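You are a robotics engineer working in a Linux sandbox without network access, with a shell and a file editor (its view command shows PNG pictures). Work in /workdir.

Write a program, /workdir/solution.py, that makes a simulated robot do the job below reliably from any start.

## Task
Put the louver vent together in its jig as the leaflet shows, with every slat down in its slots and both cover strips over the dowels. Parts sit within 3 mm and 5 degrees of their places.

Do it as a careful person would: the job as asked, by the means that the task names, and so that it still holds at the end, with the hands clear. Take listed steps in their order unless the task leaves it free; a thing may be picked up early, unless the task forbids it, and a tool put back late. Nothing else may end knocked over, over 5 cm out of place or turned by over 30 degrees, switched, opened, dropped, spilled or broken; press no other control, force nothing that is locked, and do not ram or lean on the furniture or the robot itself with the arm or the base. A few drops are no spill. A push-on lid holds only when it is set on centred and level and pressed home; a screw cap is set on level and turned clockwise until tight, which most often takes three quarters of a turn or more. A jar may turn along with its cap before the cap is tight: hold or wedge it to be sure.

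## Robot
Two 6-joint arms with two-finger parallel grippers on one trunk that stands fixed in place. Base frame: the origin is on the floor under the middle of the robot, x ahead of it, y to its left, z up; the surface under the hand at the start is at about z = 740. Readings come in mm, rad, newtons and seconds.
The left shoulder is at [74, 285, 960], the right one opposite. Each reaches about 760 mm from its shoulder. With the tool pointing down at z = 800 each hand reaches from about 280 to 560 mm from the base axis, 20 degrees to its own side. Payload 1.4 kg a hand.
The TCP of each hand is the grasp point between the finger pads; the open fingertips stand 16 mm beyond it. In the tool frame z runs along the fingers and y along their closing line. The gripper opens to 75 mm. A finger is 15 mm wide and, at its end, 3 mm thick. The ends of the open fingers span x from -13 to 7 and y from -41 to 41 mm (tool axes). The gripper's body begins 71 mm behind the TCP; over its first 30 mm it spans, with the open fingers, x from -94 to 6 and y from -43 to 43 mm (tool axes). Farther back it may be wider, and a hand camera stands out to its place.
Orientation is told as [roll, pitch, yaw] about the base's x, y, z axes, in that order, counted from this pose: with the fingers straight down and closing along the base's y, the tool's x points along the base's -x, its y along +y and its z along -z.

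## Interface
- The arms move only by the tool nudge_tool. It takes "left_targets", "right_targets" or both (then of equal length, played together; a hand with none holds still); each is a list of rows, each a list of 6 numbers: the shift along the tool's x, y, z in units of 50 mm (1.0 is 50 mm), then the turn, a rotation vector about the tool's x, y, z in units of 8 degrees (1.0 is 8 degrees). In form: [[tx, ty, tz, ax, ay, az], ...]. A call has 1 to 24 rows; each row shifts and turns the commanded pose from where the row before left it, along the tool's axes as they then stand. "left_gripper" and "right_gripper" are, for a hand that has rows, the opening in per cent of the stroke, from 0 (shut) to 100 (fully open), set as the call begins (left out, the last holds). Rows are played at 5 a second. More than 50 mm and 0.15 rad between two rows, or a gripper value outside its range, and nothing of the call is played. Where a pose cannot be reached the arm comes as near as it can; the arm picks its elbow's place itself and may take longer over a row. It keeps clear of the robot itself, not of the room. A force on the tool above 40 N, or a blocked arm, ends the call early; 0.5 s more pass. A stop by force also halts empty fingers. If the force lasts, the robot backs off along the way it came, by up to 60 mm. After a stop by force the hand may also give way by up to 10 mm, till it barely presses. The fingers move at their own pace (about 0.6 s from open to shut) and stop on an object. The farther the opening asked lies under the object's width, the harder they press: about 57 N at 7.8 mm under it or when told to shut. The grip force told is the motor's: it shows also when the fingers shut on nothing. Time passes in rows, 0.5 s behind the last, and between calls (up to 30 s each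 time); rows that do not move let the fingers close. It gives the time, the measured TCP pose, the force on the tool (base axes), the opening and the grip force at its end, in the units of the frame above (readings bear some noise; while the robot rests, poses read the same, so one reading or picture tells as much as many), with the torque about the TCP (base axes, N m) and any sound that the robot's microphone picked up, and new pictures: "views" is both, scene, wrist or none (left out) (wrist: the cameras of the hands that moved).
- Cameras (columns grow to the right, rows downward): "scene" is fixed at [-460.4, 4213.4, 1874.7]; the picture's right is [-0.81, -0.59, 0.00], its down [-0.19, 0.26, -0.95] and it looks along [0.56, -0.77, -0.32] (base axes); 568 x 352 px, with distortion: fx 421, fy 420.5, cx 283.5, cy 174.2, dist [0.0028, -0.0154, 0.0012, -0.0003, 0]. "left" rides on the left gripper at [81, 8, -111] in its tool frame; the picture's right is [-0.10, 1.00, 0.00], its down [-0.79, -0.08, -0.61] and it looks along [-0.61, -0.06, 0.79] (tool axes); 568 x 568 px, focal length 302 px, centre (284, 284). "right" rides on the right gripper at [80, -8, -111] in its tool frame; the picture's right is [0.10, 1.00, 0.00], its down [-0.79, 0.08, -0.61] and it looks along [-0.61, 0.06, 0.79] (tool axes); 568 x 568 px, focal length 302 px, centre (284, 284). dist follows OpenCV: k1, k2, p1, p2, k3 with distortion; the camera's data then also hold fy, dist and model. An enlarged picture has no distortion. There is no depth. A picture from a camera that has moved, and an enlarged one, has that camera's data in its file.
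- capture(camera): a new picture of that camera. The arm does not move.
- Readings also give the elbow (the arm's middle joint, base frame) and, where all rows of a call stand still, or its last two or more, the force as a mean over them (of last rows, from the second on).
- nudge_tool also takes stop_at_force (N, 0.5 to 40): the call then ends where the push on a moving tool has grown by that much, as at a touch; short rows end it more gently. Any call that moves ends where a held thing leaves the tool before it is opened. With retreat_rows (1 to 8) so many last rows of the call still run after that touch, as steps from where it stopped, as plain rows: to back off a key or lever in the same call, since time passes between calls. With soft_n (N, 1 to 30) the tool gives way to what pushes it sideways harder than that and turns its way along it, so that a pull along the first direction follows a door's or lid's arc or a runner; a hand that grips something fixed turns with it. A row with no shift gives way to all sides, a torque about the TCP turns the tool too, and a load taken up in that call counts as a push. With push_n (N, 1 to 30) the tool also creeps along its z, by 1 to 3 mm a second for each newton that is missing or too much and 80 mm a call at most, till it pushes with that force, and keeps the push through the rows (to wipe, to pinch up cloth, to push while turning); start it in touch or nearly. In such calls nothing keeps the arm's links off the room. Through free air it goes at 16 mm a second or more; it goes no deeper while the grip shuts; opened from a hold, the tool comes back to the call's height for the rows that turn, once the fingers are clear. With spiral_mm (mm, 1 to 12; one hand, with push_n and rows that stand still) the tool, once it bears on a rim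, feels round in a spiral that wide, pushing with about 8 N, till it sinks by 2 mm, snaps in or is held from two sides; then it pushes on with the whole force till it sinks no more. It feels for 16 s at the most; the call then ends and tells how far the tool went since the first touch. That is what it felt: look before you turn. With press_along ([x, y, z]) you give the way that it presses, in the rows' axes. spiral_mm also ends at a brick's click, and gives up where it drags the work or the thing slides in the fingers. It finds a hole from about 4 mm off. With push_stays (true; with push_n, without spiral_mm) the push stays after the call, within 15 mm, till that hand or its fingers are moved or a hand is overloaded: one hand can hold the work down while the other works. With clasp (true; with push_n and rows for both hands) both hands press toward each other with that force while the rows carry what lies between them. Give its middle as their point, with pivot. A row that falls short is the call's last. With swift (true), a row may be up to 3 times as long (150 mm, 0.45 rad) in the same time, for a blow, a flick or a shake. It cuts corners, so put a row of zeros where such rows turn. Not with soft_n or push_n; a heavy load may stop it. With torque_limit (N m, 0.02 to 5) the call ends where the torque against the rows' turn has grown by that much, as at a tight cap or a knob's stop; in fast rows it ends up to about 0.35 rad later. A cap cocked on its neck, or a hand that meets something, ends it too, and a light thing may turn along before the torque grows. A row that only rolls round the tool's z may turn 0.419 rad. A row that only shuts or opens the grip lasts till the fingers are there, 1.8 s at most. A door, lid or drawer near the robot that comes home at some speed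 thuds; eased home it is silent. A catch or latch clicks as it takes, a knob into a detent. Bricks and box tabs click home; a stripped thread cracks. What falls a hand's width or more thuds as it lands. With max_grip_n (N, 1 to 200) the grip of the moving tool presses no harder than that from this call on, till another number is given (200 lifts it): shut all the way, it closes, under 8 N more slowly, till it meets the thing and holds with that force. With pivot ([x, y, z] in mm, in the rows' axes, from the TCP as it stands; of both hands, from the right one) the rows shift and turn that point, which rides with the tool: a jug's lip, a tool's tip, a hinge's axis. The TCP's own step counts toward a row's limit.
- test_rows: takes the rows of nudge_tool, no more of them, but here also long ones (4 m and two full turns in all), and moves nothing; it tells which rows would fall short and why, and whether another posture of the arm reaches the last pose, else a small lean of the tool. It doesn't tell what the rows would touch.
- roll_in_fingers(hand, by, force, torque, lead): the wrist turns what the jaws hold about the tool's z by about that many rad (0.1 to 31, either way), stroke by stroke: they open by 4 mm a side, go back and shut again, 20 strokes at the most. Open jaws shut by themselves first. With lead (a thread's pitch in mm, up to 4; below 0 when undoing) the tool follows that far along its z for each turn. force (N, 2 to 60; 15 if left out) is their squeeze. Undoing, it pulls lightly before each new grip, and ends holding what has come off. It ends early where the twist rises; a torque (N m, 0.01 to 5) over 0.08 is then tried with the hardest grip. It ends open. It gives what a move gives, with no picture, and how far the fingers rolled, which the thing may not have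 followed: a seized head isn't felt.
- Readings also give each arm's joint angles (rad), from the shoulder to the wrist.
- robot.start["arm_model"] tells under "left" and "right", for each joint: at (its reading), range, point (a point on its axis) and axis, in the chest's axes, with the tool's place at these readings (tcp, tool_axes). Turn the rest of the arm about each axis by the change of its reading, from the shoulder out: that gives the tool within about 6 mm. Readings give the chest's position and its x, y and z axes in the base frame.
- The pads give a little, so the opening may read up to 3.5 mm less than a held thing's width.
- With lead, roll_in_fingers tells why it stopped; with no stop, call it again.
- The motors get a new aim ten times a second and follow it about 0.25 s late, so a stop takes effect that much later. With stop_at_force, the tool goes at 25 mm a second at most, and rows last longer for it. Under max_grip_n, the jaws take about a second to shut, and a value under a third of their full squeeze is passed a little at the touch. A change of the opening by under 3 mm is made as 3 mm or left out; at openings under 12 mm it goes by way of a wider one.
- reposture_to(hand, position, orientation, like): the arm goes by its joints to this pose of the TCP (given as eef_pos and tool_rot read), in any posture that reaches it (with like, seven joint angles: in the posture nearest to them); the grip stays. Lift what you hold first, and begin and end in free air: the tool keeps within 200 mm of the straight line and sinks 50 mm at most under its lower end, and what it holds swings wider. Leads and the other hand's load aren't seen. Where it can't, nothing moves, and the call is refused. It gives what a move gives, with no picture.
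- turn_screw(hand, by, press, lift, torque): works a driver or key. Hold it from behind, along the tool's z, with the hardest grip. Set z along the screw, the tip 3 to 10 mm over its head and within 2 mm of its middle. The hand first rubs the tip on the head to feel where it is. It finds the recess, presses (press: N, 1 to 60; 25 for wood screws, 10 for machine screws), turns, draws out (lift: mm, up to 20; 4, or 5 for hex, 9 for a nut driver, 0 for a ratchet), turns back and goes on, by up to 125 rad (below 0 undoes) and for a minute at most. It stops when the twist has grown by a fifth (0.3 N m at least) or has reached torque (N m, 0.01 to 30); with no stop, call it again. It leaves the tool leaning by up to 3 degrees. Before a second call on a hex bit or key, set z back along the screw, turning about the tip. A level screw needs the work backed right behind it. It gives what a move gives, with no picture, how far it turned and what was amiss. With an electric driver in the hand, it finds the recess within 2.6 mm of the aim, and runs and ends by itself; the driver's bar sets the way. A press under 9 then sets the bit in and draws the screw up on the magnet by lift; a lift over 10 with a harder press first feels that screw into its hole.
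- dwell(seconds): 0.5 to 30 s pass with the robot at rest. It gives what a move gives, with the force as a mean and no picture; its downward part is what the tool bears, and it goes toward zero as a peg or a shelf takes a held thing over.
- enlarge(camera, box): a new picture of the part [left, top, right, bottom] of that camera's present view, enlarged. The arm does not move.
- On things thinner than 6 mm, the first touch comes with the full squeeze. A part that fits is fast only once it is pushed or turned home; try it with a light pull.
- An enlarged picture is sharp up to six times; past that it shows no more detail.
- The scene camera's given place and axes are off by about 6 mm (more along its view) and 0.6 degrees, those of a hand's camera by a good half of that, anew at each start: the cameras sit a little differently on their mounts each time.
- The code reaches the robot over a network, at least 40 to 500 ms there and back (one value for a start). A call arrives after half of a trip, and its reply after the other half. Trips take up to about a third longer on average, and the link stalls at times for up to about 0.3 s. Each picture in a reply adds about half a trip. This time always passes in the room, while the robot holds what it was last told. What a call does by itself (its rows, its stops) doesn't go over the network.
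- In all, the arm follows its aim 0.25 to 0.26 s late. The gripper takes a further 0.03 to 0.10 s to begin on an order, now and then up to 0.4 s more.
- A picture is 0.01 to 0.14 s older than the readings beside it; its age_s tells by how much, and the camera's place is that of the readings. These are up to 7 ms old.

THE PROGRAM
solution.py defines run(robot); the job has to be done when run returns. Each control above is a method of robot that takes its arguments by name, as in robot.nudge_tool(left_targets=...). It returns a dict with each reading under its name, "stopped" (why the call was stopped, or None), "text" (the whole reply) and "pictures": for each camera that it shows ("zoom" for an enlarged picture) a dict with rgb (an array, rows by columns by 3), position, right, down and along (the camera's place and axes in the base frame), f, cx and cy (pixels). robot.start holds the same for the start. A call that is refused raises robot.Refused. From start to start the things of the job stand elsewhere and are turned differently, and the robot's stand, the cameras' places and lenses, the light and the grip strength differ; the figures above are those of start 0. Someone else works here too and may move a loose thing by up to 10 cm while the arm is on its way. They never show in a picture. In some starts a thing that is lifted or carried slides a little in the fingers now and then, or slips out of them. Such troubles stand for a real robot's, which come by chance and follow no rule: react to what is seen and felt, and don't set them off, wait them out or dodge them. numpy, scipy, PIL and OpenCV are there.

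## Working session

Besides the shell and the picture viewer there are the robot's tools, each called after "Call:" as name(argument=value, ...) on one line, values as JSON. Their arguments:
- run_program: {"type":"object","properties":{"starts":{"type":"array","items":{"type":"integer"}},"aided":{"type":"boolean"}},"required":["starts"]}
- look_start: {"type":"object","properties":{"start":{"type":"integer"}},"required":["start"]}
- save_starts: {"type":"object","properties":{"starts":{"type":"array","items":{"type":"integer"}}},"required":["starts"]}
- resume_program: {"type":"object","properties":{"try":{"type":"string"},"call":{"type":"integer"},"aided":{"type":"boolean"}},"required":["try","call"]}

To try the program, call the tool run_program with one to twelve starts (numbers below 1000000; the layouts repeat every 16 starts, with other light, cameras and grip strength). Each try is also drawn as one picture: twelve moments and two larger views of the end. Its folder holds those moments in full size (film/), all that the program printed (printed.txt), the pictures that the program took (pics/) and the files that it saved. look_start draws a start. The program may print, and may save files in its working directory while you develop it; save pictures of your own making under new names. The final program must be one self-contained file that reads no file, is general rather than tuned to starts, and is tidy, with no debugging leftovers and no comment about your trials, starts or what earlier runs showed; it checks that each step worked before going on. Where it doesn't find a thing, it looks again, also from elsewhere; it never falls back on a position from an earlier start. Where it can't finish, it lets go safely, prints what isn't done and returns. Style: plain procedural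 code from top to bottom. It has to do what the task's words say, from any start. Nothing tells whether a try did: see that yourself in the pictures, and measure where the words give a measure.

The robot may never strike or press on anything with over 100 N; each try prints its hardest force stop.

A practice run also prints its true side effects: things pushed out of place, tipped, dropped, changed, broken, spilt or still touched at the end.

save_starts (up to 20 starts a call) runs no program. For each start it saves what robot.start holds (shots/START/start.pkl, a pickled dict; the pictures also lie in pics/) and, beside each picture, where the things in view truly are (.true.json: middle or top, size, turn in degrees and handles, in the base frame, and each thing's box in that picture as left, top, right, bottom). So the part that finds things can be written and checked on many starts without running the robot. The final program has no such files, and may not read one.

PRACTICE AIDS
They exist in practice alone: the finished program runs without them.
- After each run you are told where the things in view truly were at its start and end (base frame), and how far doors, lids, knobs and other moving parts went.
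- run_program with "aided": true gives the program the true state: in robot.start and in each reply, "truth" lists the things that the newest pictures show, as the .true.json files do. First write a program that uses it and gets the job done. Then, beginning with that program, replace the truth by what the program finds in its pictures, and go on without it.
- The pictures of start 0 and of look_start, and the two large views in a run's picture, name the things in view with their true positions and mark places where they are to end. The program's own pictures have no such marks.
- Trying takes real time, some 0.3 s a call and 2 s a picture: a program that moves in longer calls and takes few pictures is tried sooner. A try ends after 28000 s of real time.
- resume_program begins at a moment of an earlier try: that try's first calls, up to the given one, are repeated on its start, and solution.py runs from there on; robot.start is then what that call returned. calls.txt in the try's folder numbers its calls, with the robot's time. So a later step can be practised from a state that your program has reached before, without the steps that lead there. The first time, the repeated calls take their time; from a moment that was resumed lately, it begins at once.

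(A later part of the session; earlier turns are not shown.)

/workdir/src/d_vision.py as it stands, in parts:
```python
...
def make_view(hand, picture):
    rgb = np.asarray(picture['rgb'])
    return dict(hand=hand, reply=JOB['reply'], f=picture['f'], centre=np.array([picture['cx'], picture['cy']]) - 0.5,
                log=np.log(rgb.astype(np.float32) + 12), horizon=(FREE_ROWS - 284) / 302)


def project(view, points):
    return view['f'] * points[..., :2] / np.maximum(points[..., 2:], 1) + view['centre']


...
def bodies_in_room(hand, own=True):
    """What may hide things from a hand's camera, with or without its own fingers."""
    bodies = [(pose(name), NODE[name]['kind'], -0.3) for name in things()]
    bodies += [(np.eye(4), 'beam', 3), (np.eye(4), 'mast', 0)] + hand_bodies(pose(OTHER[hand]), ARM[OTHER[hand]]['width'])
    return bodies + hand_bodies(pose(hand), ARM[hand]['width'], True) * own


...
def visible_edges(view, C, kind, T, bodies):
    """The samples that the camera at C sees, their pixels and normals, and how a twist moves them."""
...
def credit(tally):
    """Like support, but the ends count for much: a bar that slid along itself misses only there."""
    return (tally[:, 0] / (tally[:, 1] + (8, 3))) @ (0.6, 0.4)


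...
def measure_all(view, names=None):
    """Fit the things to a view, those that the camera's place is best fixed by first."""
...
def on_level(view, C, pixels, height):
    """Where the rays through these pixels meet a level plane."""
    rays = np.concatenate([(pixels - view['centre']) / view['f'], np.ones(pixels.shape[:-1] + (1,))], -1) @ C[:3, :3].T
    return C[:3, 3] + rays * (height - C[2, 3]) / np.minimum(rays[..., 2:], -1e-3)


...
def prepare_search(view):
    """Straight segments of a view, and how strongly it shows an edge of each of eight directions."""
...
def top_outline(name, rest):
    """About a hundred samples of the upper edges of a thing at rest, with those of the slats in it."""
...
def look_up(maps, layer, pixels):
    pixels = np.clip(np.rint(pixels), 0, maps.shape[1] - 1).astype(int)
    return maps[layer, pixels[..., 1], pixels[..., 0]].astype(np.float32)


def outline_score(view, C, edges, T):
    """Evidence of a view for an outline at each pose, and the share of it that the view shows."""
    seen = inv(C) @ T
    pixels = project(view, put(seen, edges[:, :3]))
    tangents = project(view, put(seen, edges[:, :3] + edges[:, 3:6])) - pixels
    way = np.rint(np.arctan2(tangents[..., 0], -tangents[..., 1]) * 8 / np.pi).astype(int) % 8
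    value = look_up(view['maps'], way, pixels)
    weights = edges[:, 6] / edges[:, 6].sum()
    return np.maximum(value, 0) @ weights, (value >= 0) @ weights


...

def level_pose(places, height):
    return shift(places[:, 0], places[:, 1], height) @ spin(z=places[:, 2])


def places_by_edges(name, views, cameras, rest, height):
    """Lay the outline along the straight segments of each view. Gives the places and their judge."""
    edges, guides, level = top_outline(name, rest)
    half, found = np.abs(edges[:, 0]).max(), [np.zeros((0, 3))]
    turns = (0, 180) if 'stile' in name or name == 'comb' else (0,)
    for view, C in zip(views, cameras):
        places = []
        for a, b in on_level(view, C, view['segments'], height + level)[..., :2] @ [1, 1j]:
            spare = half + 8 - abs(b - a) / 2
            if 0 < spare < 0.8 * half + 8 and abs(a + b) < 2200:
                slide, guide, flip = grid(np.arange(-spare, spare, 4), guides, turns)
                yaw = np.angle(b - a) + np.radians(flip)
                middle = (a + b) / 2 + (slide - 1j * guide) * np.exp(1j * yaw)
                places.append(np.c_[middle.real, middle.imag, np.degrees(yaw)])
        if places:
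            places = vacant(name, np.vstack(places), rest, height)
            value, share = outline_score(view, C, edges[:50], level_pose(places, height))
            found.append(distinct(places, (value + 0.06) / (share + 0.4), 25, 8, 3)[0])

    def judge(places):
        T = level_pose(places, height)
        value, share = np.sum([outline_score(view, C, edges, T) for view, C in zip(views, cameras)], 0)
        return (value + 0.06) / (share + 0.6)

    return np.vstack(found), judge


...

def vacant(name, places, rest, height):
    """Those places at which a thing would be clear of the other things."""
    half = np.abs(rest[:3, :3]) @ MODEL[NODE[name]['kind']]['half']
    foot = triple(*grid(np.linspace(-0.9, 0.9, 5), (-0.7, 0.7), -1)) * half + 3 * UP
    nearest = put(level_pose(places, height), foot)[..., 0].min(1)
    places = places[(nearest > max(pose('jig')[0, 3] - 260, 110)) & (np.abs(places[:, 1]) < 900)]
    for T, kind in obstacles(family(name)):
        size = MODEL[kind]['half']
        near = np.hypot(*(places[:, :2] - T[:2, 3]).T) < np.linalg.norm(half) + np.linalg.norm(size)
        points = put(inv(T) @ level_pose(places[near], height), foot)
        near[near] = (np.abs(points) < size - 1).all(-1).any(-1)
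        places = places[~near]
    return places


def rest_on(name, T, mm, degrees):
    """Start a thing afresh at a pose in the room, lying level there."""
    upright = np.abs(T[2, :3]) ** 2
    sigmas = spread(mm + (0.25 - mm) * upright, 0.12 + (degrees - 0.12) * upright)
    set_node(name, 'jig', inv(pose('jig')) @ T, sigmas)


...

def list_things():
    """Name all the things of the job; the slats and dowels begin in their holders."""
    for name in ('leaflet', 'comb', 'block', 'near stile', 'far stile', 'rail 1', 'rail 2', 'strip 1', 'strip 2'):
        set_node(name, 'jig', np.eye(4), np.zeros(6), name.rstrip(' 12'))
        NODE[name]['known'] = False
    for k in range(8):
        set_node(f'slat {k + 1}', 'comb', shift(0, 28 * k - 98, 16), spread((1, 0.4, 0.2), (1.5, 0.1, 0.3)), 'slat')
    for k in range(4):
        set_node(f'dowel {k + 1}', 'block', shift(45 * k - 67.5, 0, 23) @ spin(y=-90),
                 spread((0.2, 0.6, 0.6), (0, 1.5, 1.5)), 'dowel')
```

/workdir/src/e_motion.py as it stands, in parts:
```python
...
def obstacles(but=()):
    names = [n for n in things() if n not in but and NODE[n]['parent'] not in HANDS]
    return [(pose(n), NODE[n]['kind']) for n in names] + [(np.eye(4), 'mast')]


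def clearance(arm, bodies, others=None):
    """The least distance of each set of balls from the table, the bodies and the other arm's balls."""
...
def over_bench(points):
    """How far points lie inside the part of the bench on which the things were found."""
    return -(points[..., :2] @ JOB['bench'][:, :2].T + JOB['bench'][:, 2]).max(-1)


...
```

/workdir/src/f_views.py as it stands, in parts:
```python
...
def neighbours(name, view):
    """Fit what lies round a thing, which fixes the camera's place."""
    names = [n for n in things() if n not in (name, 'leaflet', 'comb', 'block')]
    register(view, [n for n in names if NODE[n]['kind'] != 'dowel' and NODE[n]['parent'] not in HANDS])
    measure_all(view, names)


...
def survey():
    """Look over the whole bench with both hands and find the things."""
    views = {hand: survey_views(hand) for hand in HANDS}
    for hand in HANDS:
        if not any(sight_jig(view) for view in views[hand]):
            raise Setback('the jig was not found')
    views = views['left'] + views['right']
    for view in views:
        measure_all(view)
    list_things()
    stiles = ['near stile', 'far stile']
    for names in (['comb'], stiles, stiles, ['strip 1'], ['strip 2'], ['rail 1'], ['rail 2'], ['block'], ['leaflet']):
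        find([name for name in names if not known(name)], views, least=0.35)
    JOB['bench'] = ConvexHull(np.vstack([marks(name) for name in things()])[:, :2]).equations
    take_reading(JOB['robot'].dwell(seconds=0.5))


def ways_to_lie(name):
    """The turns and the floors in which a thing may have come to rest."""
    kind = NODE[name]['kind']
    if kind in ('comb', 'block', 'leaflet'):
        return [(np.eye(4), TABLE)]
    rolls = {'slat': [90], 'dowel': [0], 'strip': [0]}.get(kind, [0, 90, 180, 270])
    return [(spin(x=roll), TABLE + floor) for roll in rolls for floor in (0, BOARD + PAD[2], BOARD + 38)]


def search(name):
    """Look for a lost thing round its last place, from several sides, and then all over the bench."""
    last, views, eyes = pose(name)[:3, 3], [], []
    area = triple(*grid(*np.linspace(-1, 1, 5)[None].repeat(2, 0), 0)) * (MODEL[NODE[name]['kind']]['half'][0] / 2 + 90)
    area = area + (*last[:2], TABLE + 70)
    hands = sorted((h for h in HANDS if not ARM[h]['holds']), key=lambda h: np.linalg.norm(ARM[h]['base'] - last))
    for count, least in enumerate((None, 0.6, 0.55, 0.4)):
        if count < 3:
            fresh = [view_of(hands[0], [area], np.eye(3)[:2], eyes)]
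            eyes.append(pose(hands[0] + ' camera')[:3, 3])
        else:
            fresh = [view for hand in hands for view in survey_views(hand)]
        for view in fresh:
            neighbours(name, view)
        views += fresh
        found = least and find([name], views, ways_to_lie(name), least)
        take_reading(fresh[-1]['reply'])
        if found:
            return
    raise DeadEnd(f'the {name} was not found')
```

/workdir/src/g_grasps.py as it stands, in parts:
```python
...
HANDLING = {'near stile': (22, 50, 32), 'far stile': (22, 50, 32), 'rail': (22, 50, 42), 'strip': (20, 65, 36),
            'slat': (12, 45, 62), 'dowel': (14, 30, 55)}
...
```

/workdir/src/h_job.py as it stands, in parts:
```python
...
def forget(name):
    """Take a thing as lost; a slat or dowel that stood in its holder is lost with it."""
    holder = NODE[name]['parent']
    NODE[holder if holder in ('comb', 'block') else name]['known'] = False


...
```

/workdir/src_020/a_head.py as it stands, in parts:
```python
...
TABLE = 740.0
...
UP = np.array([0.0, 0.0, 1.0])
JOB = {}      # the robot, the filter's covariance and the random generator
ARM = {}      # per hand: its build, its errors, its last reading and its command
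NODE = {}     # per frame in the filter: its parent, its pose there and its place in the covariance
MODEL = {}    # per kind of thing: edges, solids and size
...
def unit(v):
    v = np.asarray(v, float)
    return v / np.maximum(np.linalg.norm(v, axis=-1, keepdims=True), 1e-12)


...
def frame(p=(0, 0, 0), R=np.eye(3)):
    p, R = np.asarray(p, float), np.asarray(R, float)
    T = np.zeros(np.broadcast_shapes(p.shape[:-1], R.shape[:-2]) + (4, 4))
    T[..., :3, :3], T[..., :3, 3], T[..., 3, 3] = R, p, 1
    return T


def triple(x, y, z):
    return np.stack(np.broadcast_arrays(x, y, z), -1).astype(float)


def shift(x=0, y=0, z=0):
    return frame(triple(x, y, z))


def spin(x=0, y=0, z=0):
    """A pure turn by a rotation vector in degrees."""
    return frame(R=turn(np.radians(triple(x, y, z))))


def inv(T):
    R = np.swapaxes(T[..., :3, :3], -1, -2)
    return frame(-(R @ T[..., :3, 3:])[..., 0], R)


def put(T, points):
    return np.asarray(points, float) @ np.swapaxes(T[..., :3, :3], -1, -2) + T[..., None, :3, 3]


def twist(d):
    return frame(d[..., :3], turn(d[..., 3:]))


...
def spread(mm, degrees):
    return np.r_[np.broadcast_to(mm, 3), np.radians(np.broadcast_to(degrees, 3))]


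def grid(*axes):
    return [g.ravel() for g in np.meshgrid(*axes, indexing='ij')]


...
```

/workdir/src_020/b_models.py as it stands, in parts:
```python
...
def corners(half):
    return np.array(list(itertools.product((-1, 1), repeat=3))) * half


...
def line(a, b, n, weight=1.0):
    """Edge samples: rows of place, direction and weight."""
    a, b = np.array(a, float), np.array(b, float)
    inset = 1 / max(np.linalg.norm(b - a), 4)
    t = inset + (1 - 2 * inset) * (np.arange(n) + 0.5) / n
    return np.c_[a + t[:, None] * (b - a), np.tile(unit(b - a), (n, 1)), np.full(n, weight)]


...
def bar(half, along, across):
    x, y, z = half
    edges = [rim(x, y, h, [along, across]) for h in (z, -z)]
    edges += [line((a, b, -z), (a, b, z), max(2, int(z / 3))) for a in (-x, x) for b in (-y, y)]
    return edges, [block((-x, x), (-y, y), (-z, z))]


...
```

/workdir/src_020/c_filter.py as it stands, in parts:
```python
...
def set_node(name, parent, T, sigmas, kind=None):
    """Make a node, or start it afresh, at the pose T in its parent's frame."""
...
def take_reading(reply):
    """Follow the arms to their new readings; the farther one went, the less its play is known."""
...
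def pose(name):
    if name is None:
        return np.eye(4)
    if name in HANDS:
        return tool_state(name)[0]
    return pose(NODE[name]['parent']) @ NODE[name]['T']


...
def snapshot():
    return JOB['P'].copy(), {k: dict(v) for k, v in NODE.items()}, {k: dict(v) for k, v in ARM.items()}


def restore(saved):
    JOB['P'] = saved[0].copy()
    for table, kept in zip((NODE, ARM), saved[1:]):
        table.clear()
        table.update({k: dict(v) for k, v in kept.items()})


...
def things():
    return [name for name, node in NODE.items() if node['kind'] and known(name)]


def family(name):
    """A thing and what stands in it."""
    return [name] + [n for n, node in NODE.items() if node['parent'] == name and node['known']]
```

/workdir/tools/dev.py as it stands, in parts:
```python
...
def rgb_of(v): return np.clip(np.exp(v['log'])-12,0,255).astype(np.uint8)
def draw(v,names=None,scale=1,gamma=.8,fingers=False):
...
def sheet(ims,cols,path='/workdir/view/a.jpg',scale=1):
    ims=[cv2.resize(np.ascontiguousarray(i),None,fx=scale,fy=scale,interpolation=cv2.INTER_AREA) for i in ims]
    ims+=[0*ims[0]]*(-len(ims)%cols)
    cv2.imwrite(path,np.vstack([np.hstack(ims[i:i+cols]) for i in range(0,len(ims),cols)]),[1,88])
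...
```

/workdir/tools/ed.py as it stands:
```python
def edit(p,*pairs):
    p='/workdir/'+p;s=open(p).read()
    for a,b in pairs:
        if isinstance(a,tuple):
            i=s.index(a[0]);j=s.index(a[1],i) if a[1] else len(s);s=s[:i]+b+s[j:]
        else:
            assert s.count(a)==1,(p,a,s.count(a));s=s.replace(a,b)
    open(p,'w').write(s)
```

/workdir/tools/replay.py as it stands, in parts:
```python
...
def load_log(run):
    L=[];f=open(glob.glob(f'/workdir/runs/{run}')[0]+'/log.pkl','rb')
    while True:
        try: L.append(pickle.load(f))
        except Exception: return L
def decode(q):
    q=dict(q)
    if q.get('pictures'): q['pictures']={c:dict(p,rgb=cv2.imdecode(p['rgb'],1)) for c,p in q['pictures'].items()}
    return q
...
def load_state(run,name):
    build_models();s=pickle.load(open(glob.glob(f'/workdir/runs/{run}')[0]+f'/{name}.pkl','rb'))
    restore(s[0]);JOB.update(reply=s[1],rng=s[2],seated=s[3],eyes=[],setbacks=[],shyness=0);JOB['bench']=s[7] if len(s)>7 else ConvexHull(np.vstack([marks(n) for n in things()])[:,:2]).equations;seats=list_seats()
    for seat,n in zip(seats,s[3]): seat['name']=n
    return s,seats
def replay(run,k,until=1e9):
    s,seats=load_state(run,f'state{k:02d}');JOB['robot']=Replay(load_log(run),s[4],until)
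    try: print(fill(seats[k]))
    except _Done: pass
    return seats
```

```bash
cd /workdir && python3 - <<'E'
exec(open('/workdir/tools/ed.py').read())
edit('src/d_vision.py',
(("def outline_score","def level_pose"),
'''def outline_score(view, C, edges, T, half=None):
    """Evidence of a view for an outline at each pose, and the share of it that the view shows.

    With half, the outline is that of a box of this size, whose far side is not looked for."""
    seen = inv(C) @ T
    pixels = project(view, put(seen, edges[:, :3]))
    tangents = project(view, put(seen, edges[:, :3] + edges[:, 3:6])) - pixels
    way = np.rint(np.arctan2(tangents[..., 0], -tangents[..., 1]) * 8 / np.pi).astype(int) % 8
    value = look_up(view['maps'], way, pixels)
    if half is not None:
        faces = np.sign(edges[:, :3]) * (np.abs(edges[:, :3]) > half - 0.1)
        value[(faces * inv(seen)[:, None, :3, 3] <= half).all(-1)] = -1
    weights = edges[:, 6] / edges[:, 6].sum()
    return np.maximum(value, 0) @ weights, (value >= 0) @ weights


def edge_evidence(sights, edges, T, half=None):
    """How well views, each given with its camera's pose, bear out an outline at each pose."""
    value, share = np.sum([outline_score(view, C, edges, T, half) for view, C in sights], 0)
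    return (value + 0.06) / (share + 0.6)


def colour_evidence(sights, points):
    """Dowels are redder than the wood round them. How much the views show that at each point."""
    value = np.array([look_up(view['warmth'][None], 0, project(view, put(inv(C), points))) for view, C in sights])
    return np.maximum(value, 0).sum(0) / ((value >= 0).sum(0) + 0.6)


def dowel_evidence(sights, spots, T):
    """The same for dowels at each pose; spots holds some points on the axis of each."""
    value = colour_evidence(sights, put(T, spots.reshape(-1, 3))).reshape(len(T), *spots.shape[:2])
    return (value.mean(2) + value.min(2)).mean(1) / 2


def distinct(places, score, count, mm, degrees):
    """Which are the best places (rows of x, y and an angle), no two of them alike."""
    kept, order = [], np.argsort(-score)[:3000]
    while len(order) and len(kept) < count:
        kept.append(order[0])
        d = places[order] - places[order[0]]
        order = order[(np.hypot(d[:, 0], d[:, 1]) > mm) | (np.abs((d[:, 2] + 180) % 360 - 180) > degrees)]
    return kept


'''),
(("def places_by_edges","def vacant"),
'''def places_by_edges(name, sights, rest, height):
    """Lay the outline along the straight segments of each view. Gives the places and their judge."""
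    edges, guides, level = top_outline(name, rest)
    half, found = np.abs(edges[:, 0]).max(), [np.zeros((0, 3))]
    turns = (0, 180) if 'stile' in name or name == 'comb' else (0,)
    for view, C in sights:
        places = []
        for a, b in on_level(view, C, view['segments'], height + level)[..., :2] @ [1, 1j]:
            spare = half + 8 - abs(b - a) / 2
            if 0 < spare < 0.8 * half + 8 and abs(a + b) < 2200:
                slide, guide, flip = grid(np.arange(-spare, spare, 4), guides, turns)
                yaw = np.angle(b - a) + np.radians(flip)
                middle = (a + b) / 2 + (slide - 1j * guide) * np.exp(1j * yaw)
                places.append(np.c_[middle.real, middle.imag, np.degrees(yaw)])
        if places:
            places = vacant(name, np.vstack(places), rest, height)
            value, share = outline_score(view, C, edges[:50], level_pose(places, height))
            found.append(places[distinct(places, (value + 0.06) / (share + 0.4), 25, 8, 3)])
    return np.vstack(found), lambda T: edge_evidence(sights, edges, T)


def places_of_block(name, sights, rest, height):
    """Put the first of the block's dowels on each red spot of the views. Gives the places and their judge."""
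    spots = np.array([put(NODE[n]['T'], triple([10, -4, 23], 0, 0)) for n in family(name)[1:]])
    cells = triple(*grid(np.arange(120, 900, 3), np.arange(-750, 750, 3), height + spots[0, 0, 2]))
    cells = cells[distinct(cells, colour_evidence(sights, cells), 150, 4, 1)]
    k, yaw = grid(np.arange(len(cells)), np.arange(0, 360, 3))
    middle = cells[k] @ [1, 1j, 0] - (spots[0, 0] @ [1, 1j, 0]) * np.exp(1j * np.radians(yaw))
    places, edges = vacant(name, np.c_[middle.real, middle.imag, yaw], rest, height), top_outline(name, rest)[0][:40]
    return places, lambda T: dowel_evidence(sights, spots, T) + edge_evidence(sights, edges, T) / 2


def level_guesses(name, sights):
    """The poses, with their scores, at which a thing that stands on the table fits all the views best."""
    half, rest = MODEL[NODE[name]['kind']]['half'], np.eye(4)
    height = TABLE + half[2]
    places, judge = (places_of_block if name == 'block' else places_by_edges)(name, sights, rest, height)
    if not len(places):
        return []
    for count, stride in ((40, 3.0), (20, 2.0), (10, 1.0)):
        places = np.repeat(places[distinct(places, judge(level_pose(places, height)), count, 10, 4)], 20, 0)
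        steps = JOB['rng'].standard_normal(places.shape) * stride * (1, 1, 30 / half[0])
        places = places + steps * (np.arange(len(places)) % 20 > 0)[:, None]
    if 'stile' not in name and len(family(name)) == 1:
        places[:, 2] %= 180
    T = level_pose(places, height)
    score = judge(T)
    return [(score[k], T[k]) for k in distinct(places, score, 5, 14, 5) if score[k] > 0.75 * score.max()]


'''),
(("def rest_on","def list_things"),
'''def blot_known(view, C):
    """The view with the edges of the known things marked as telling nothing."""
    mask, bodies = np.zeros(view['warmth'].shape, np.uint8), bodies_in_room(view['hand'])
    for name in things():
        edges = visible_edges(view, C, NODE[name]['kind'], pose(name), bodies)[0]
        ends = put(inv(C) @ pose(name), edges[:, None, :3] + edges[:, None, 3:6] * [[-7], [7]])
        cv2.polylines(mask, list(np.rint(project(view, ends)).astype(np.int32)), False, 1, 3)
    return dict(view, maps=np.where(mask, np.float16(-1), view['maps']))


def along(middles, ways):
    """Frames at these points with x along these ways."""
    x = unit(ways)
    y = unit(np.cross(UP + 1e-6, x))
    return frame(middles, np.stack([x, y, np.cross(x, y)], -1))


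def stray_lines(sights, longest):
    """Set each segment out in depth to where the other views show it too. Gives those that no known thing explains."""
    heights = TABLE + np.array(grid(*[np.arange(-2, 105, 3.0)] * 2)).T[..., None]
    samples = np.c_[triple(np.linspace(0.05, 0.95, 8), 0, 0), np.tile((0.1, 0, 0, 1), (8, 1))]
    lines, scores = [np.zeros((2, 3))], [0]
    for view, C in sights:
        for segment in view['segments']:
            a, b = on_level(view, C, segment, heights).transpose(1, 0, 2)
            T, length = frame(a, (b - a)[..., None] * (1, 0, 0)), np.linalg.norm(b - a, axis=1)
            own = outline_score(view, C, samples, T[:1])[0][0]
            if own > 0.25 and length.min() < longest:
                value = edge_evidence([sight for sight in sights if sight[0] is not view], samples, T) * (length < longest)
                k = value.argmax()
                lines.append([a[k], b[k]])
                scores.append(own * value[k] ** 2 * min(length[k], 120) ** 0.5)
    lines = np.array(lines)
    free = clearance(np.pad(lines.mean(1, keepdims=True), ((0, 0), (0, 0), (0, 1))), obstacles())
    return lines[[k for k in np.argsort(scores)[::-1] if 2.5 < free[k] < 70][:30]]


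def bars_on_lines(kind, sights):
    """Lay an edge of a bar along each stray line, rolled and slid in all ways. Gives the best poses and their judge."""
    half, found = MODEL[kind]['half'], [np.zeros((0, 4, 4))]
    box = np.vstack(bar(half, 8, 2)[0])
    box[:, 6] = np.where(box[:, 3], 0.6, 0.4) / np.where(box[:, 3], 32, len(box) - 32)
    for a, b in stray_lines(sights, 2 * half[0] + 10):
        spare = half[0] + 6 - np.linalg.norm(b - a) / 2
        roll, side, slide = grid(np.arange(0, 360, 12), (1, -1)[:1 + int(half[1] != half[2])], np.arange(-spare, spare, 5))
        T = along((a + b) / 2, b - a) @ spin(x=roll) @ shift(slide, side * half[1], half[2])
        T = T[put(T, corners(half))[..., 2].min(1) > TABLE - 12]
        places = np.c_[T[:, :2, 3], np.degrees(np.arcsin(np.abs(T[:, 2, 1])))]
        found.append(T[distinct(places, edge_evidence(sights, box, T, half), 4, 15, 20)])
    return np.vstack(found), lambda T: edge_evidence(sights, box, T, half)


def dowels_on_spots(kind, sights):
    """Lay a dowel through each red spot over the bench, in all ways. Gives the best poses and their judge."""
    rng, spots = JOB['rng'], triple([[-24, -12, 0, 12, 24]], 0, 0)
    cells = triple(*grid(np.arange(120, 850, 4), np.arange(-700, 700, 4), TABLE + np.arange(5, 75, 5)))
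    score = np.concatenate([colour_evidence(sights, part) for part in np.array_split(cells, 20)])
    best = np.argsort(-score)[:3000]
    best = best[clearance(np.pad(cells[best, None], ((0, 0), (0, 0), (0, 1))), obstacles(['comb'])) > 2.5]
    found = [np.zeros((0, 4, 4))]
    for cell in cells[best[distinct(cells[best] * (1, 1, 0), score[best], 60, 9, 1)]]:
        T = along(cell, rng.normal(0, (1, 1, 0.4), (600, 3))) @ shift(rng.uniform(-24, 24, 600))
        found.append(T[np.argsort(-dowel_evidence(sights, spots, T))[:2]])
    return np.vstack(found), lambda T: dowel_evidence(sights, spots, T)


def fallen_guesses(name, sights):
    """The poses, with their scores, at which a part that may lie anyhow fits all the views best."""
    rng, kind, sights = JOB['rng'], NODE[name]['kind'], [(blot_known(view, C), C) for view, C in sights]
    edges, half = MODEL[kind]['edges'], MODEL[kind]['half']
    T, judge = (dowels_on_spots if kind == 'dowel' else bars_on_lines)(kind, sights)
    if not len(T):
        return []
    core = edges[::len(edges) // 40 + 1, :3] * np.maximum(1 - 4 / half, 0)
    turns = np.vstack([spin(x=np.arange(0, 360, 90 if half[1] == half[2] else 180)) @ spin(z=flip) for flip in (0, 180)])
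    for count, mm in ((120, 3), (80, 3), (50, 2), (30, 2), (20, 1.5), (20, 1), (20, 1), (20, 0.6)):
        steps = rng.standard_normal((len(T[:count]), 30, 6)) * mm * np.r_[2, 1, 1, 1 / half[1:].max(), 1 / half[[0, 0]]]
        tried = T[:count, None] @ twist(steps * (rng.random(steps.shape) < 0.4) * (np.arange(30) > 0)[:, None])
        score = judge(tried.reshape(-1, 4, 4)).reshape(-1, 30)
        if 'stile' not in kind and kind != 'rail':
            score -= out_of_place(tried, core)
        T, score = tried[np.arange(len(tried)), score.argmax(1)], score.max(1)
        T, score = T[np.argsort(-score)], -np.sort(-score)
    if 'stile' in kind or kind == 'rail':
        T = (T[:, None] @ turns).reshape(-1, 4, 4)
        score = edge_evidence(sights, edges, T, half) + np.repeat(score, len(turns)) - out_of_place(T, core)
    places = np.c_[T[:, :2, 3], 90 * T[:, 2, 2] + 45 * T[:, 2, 1] if 'stile' in kind or kind == 'rail' else 0 * score]
    return [(score[k], T[k]) for k in distinct(places, score, 5, 8, 25)]


def out_of_place(T, core):
    """The cost of poses at which the points of a part's core stick in something or rest on nothing."""
    points = np.pad(put(T, core), [(0, 0)] * (T.ndim - 1) + [(0, 1)])
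    inside, afloat = -clearance(points, obstacles(['comb', 'block'])), clearance(points, obstacles()) - 9
    return 0.05 * np.maximum(inside, 0) + 0.01 * np.maximum(afloat, 0)


def try_pose(name, T, views, level):
    """Set a thing at a pose in the room, standing level there or not, and fit it to the views. Gives its tally."""
    degrees = 150 / MODEL[NODE[name]['kind']]['half'][0]
    doubt = spread((2.5, 2.5, 0.25), (0.12, 0.12, degrees)) if level else spread((4, 2, 2), (5, degrees, degrees))
    set_node(name, 'jig', inv(pose('jig')) @ T, doubt)
    members = [n for n in family(name) if n not in ('comb', 'block')]
    return sum(sum(measure_all(view, members).values()) for view in views)


def find(names, views, least, methods=(level_guesses,)):
    """Look all over these views for things, and keep the best find. True if there is one."""
    sights = []
    for view in views:
        take_reading(view['reply'])
        prepare_search(view)
        sights.append((view, pose(view['hand'] + ' camera')))
    saved, best = snapshot(), (least, None)
    for name, method in itertools.product(names, methods):
        for _, T in method(name, sights):
            score = credit(try_pose(name, T, views, method is level_guesses))
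            if score > best[0]:
                best = score, snapshot()
            restore(saved)
    if best[1]:
        restore(best[1])
    return bool(best[1])


'''))
edit('src/f_views.py',("views, least=0.35)","views, 0.35)"),
(("def ways_to_lie","def search"),""),
("found = least and find([name], views, ways_to_lie(name), least)","found = least and find([name], views, least, methods)"),
("    for count, least in enumerate((None","    methods = [level_guesses] * (NODE[name]['kind'] not in ('slat', 'dowel')) + [fallen_guesses] * (NODE[name]['kind'] in HANDLING)\n    for count, least in enumerate((None"))
E
grep -n "SETBACK\|search\|find\|STOPPED" runs/020_start101/trace.txt | tail -12 | cut -c1-160; ls runs/020_start101 | grep pkl
```

```text
4:[41]   find ['strip 1'] True [('strip 1', [539.0, 567.0, 746.0], 6)] v 3 15
5:[41]   find ['strip 2'] True [('strip 2', [607.0, 464.0, 746.0], 3)] v 3 15
6:[41]   find ['rail 1'] True [('rail 1', [568.0, -254.0, 759.0], 93)] v 3 15
7:[41]   find ['rail 2'] True [('rail 2', [621.0, -55.0, 759.0], 92)] v 3 15
8:[41]   find ['block'] True [('block', [435.0, -426.0, 751.0], 16)] v 3 15
9:[41]   find ['leaflet'] True [('leaflet', [806.0, 175.0, 872.0], 98)] v 3 15
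20:[73]   STOPPED stopped in row 9 (left hand): the held thing left the tool; the commanded pose is now the measured one
21:[73] SETBACK in glide : the arm was stopped
23:[75]   search ['far stile']
24:[82]   find ['far stile'] False [] v 22 23
25:[85]   find ['far stile'] False [] v 22 24
26:[126]   find ['far stile'] False [] v 22 37
log.pkl
sb0073.pkl
state00.pkl
```

```bash
cd /workdir && cat > /tmp/t1.py <<'E'
exec(open('/workdir/tools/dev.py').read());exec(open('/workdir/tools/replay.py').read())
run='020_start101';L=load_log(run);load_state(run,'sb0073');name='far stile'
set_node(name,'jig',inv(pose('jig'))@pose(name),spread(1,.5));ARM['left']['holds']=None;forget(name)
V=[]
for i in range(75,86):
    if L[i][0]=='capture':
        take_reading(L[i-1][2]);v=make_view('left',decode(L[i][2])['pictures']['left']);neighbours(name,v);V.append(v)
        print([ (t['centre'],t['yaw'],t.get('tilt')) for t in L[i][2]['truth'] if 'far' in t['name']][:1])
_t=try_pose
def try_pose(n,T,v,l):
    r=_t(n,T,v,l);print(l,T[:3,3],T[:3,0],T[:3,2],r.round().ravel(),round(credit(r),2));return r
for n in (2,3):
    s=snapshot();t=time.time();print(find([name],V[:n],.5,[level_guesses,fallen_guesses]),pose(name)[:3,3],time.time()-t)
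    ims=[]
    for v in V: take_reading(v['reply']);ims.append(draw(v,[name]))
    restore(s)
sheet(ims,3,scale=.8)
E
python3 /tmp/t1.py
```

```text
[]
[]
[]
True [909.55 671.31 759.  ] [0.08 1.   0.  ] [0. 0. 1.] [ 81. 142.   2.  11.] 0.37
True [940.44 710.21 759.  ] [-0.01 -1.    0.  ] [0. 0. 1.] [ 80. 211.   2.  14.] 0.27
True [941.13 685.71 759.  ] [-0.01 -1.    0.  ] [0. 0. 1.] [ 92. 222.   3.  14.] 0.31
True [903.01 666.55 759.  ] [-0.09 -1.    0.  ] [0. 0. 1.] [ 75. 216.   1.  11.] 0.22
True [906.65 709.63 759.  ] [-0.04  1.    0.  ] [0. 0. 1.] [ 68. 123.   1.  14.] 0.33
False [1253.16 -218.06  774.75] [-0.97  0.24  0.11] [0.26 0.91 0.32] [0. 0. 0. 0.] 0.0
False [1253.16 -218.06  774.75] [ 0.97 -0.24 -0.11] [-0.03  0.34 -0.94] [0. 0. 0. 0.] 0.0
False [1228.56 -207.58  777.61] [-0.97  0.23  0.11] [0.26 0.86 0.43] [0. 0. 0. 0.] 0.0
False [1253.16 -218.06  774.75] [-0.97  0.24  0.11] [-0.03  0.34 -0.94] [0. 0. 0. 0.] 0.0
False [1228.56 -207.58  777.61] [ 0.97 -0.23 -0.11] [ 0.    0.45 -0.9 ] [0. 0. 0. 0.] 0.0
False [552.42  74.59 802.97] 1.2007203102111816
True [935.72 706.54 759.  ] [-0.01 -1.    0.  ] [0. 0. 1.] [ 83. 208.   2.  14.] 0.28
True [908.76 667.82 759.  ] [0.06 1.   0.  ] [0. 0. 1.] [ 82. 142.   2.  11.] 0.38
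True [940.1 676.5 759. ] [-0. -1.  0.] [0. 0. 1.] [ 85. 214.   4.  11.] 0.34
True [945.32 690.65 759.  ] [ 0. -1.  0.] [0. 0. 1.] [ 89. 218.   3.  14.] 0.31
True [944.12 709.17 759.  ] [0.01 1.   0.  ] [0. 0. 1.] [ 78. 142.   1.  14.] 0.34
False [ 3165.45 -2659.37   774.82] [-0.99 -0.1  -0.03] [ 0.1  -0.99 -0.07] [29. 32.  4.  6.] 0.62
False [ 3177.35 -2658.18   775.67] [-0.99 -0.1   0.01] [ 0.1  -0.99 -0.03] [25. 28.  5.  6.] 0.62
False [ 3165.45 -2659.37   774.82] [0.99 0.1  0.03] [-0.02 -0.07  1.  ] [40. 46.  4. 12.] 0.55
False [ 3177.35 -2658.18   775.67] [ 0.99  0.1  -0.01] [ 0.01 -0.03  1.  ] [34. 39.  5. 12.] 0.58
False [ 3168.39 -2650.92   777.72] [-0.99 -0.11 -0.  ] [ 0.11 -0.99  0.04] [23. 27.  5.  6.] 0.6
True [ 3176.51 -2658.59   775.66] 1.9963328838348389
```

View /workdir/view/a.jpg

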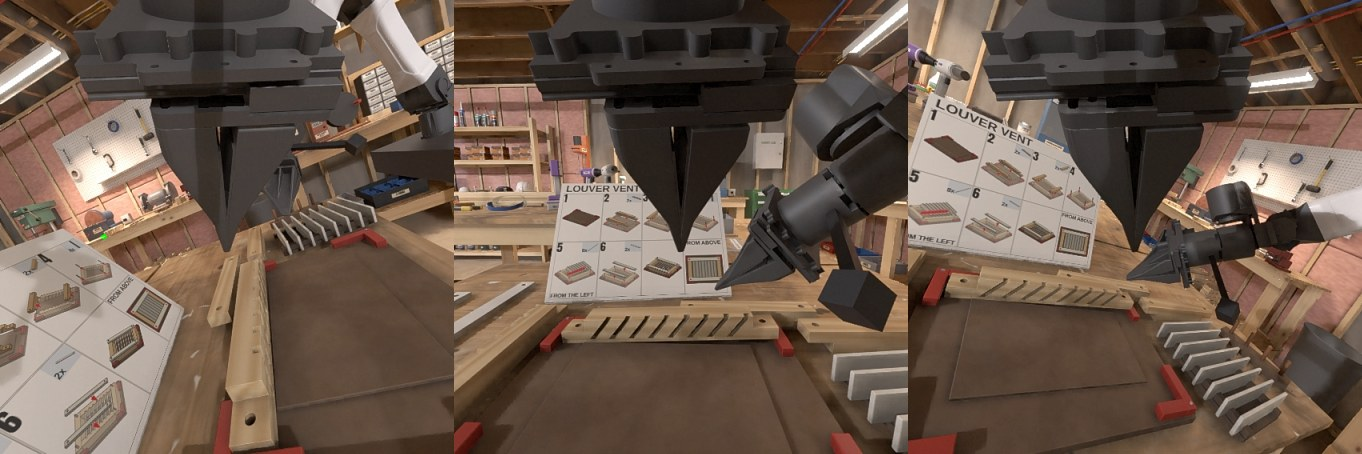

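```bash
cd /workdir && python3 - <<'E'
exec(open('/workdir/tools/ed.py').read())
edit('src/d_vision.py',
(("            own = outline_score(view, C, samples, T[:1])","                k = value.argmax()"),
'''            own, likely = outline_score(view, C, samples, T[:1])[0][0], (length < longest) & (over_bench(a + b, 2) > -150)
            if own > 0.25 and likely.any():
                value = edge_evidence([sight for sight in sights if sight[0] is not view], samples, T) * likely
'''.replace("over_bench(a + b, 2)","over_bench((a + b) / 2)")))
E
python3 /tmp/t1.py | grep -v "^True \["
```

```text
[]
[]
[]
False [1022.84 -206.79  806.46] [-0.86  0.37  0.34] [-0.46 -0.32 -0.83] [ 3. 10.  0.  0.] 0.1
False [1022.84 -206.79  806.46] [ 0.86 -0.37 -0.34] [0.46 0.32 0.83] [ 4. 10.  0.  0.] 0.12
False [ 878.43 -190.2   817.26] [-0.83  0.43  0.36] [-0.56 -0.68 -0.47] [24. 50.  0.  0.] 0.25
False [ 979.65 -200.75  808.63] [ 0.87 -0.37 -0.32] [-0.44 -0.88 -0.19] [11. 25.  0.  0.] 0.2
False [ 878.43 -190.2   817.26] [ 0.83 -0.43 -0.36] [-0.56 -0.68 -0.47] [36. 94.  0.  0.] 0.21
False [552.42  74.59 802.97] 1.2382957935333252
False [738.53 -30.87 802.95] [-0.59  0.77  0.24] [ 0.24 -0.11  0.96] [149. 312.  11.  23.] 0.45
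False [ 216.41 -239.24  790.98] [-0.09  0.97  0.22] [0.97 0.03 0.26] [159. 339.   1.  11.] 0.32
False [ 216.41 -239.24  790.98] [ 0.09 -0.97 -0.22] [0.97 0.03 0.26] [162. 304.   2.   8.] 0.39
False [ 216.41 -239.24  790.98] [ 0.09 -0.97 -0.22] [ 0.24  0.24 -0.94] [173. 344.   1.   6.] 0.33
False [ 879.91 -189.82  815.95] [-0.84  0.42  0.34] [-0.53 -0.77 -0.36] [18. 40.  1.  8.] 0.27
False [552.42  74.59 802.97] 2.141275644302368
```

```bash
cd /workdir && cat >> /tmp/t1.py <<'E'
print([(t['name'],t['centre'],t['yaw'],t.get('tilt')) for t in L[84][2]['truth']+L[85][2]['truth'] if 'stile' in t['name']])
S=[]
for v in V: take_reading(v['reply']);C=pose('left camera');S.append((v,C))
S=[(blot_known(v,C),C) for v,C in S]
Ls=stray_lines(S,346);print(Ls.reshape(-1,6).round()[:14])
ims=[]
for v,C in S:
    im=rgb_of(v)[...,::-1].copy();im[v['maps'][0]<0]//=3
    for s in v['segments']: cv2.line(im,*[tuple(p) for p in s.astype(int).tolist()],(255,0,0),1)
    for l in Ls: cv2.line(im,*[tuple(p) for p in project(v,put(inv(C),l)).astype(int).tolist()],(0,255,0),1)
    ims.append(im[::-1,::-1])
sheet(ims,3,scale=.9)
E
python3 /tmp/t1.py | tail -15
```

```text
[('slotted stile', [487.0, 304.0, 759.0], -1.0, 0), ('slotted stile', [562.0, 67.0, 778.0], -90.0, 2), ('slotted stile', [487.0, 304.0, 759.0], -1.0, 0), ('slotted stile', [562.0, 67.0, 778.0], -90.0, 2)]
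[[ 749.  -16.  765.  725.   58.  771.]
 [ 722.   51.  780.  744.  -17.  774.]
 [ 726.   -7.  780.  734.   52.  765.]
 [ 703.   50.  834.  759.  -13.  819.]
 [ 734.   49.  768.  724.  -13.  777.]
 [ 735.  102.  780.  702.  156.  813.]
 [ 466. -131.  789.  476. -218.  789.]
 [ 740.  -14.  777.  725.   47.  780.]
 [ 752.   -6.  822.  686.   76.  843.]
 [ 816. -176.  810.  916. -232.  762.]
 [ 720.  153.  807.  735.  100.  783.]
 [ 743.  -22.  783.  760.  -19.  822.]
 [ 244. -399.  777.  225. -218.  825.]
 [ 752.   60.  816.  730.   63.  789.]]
```

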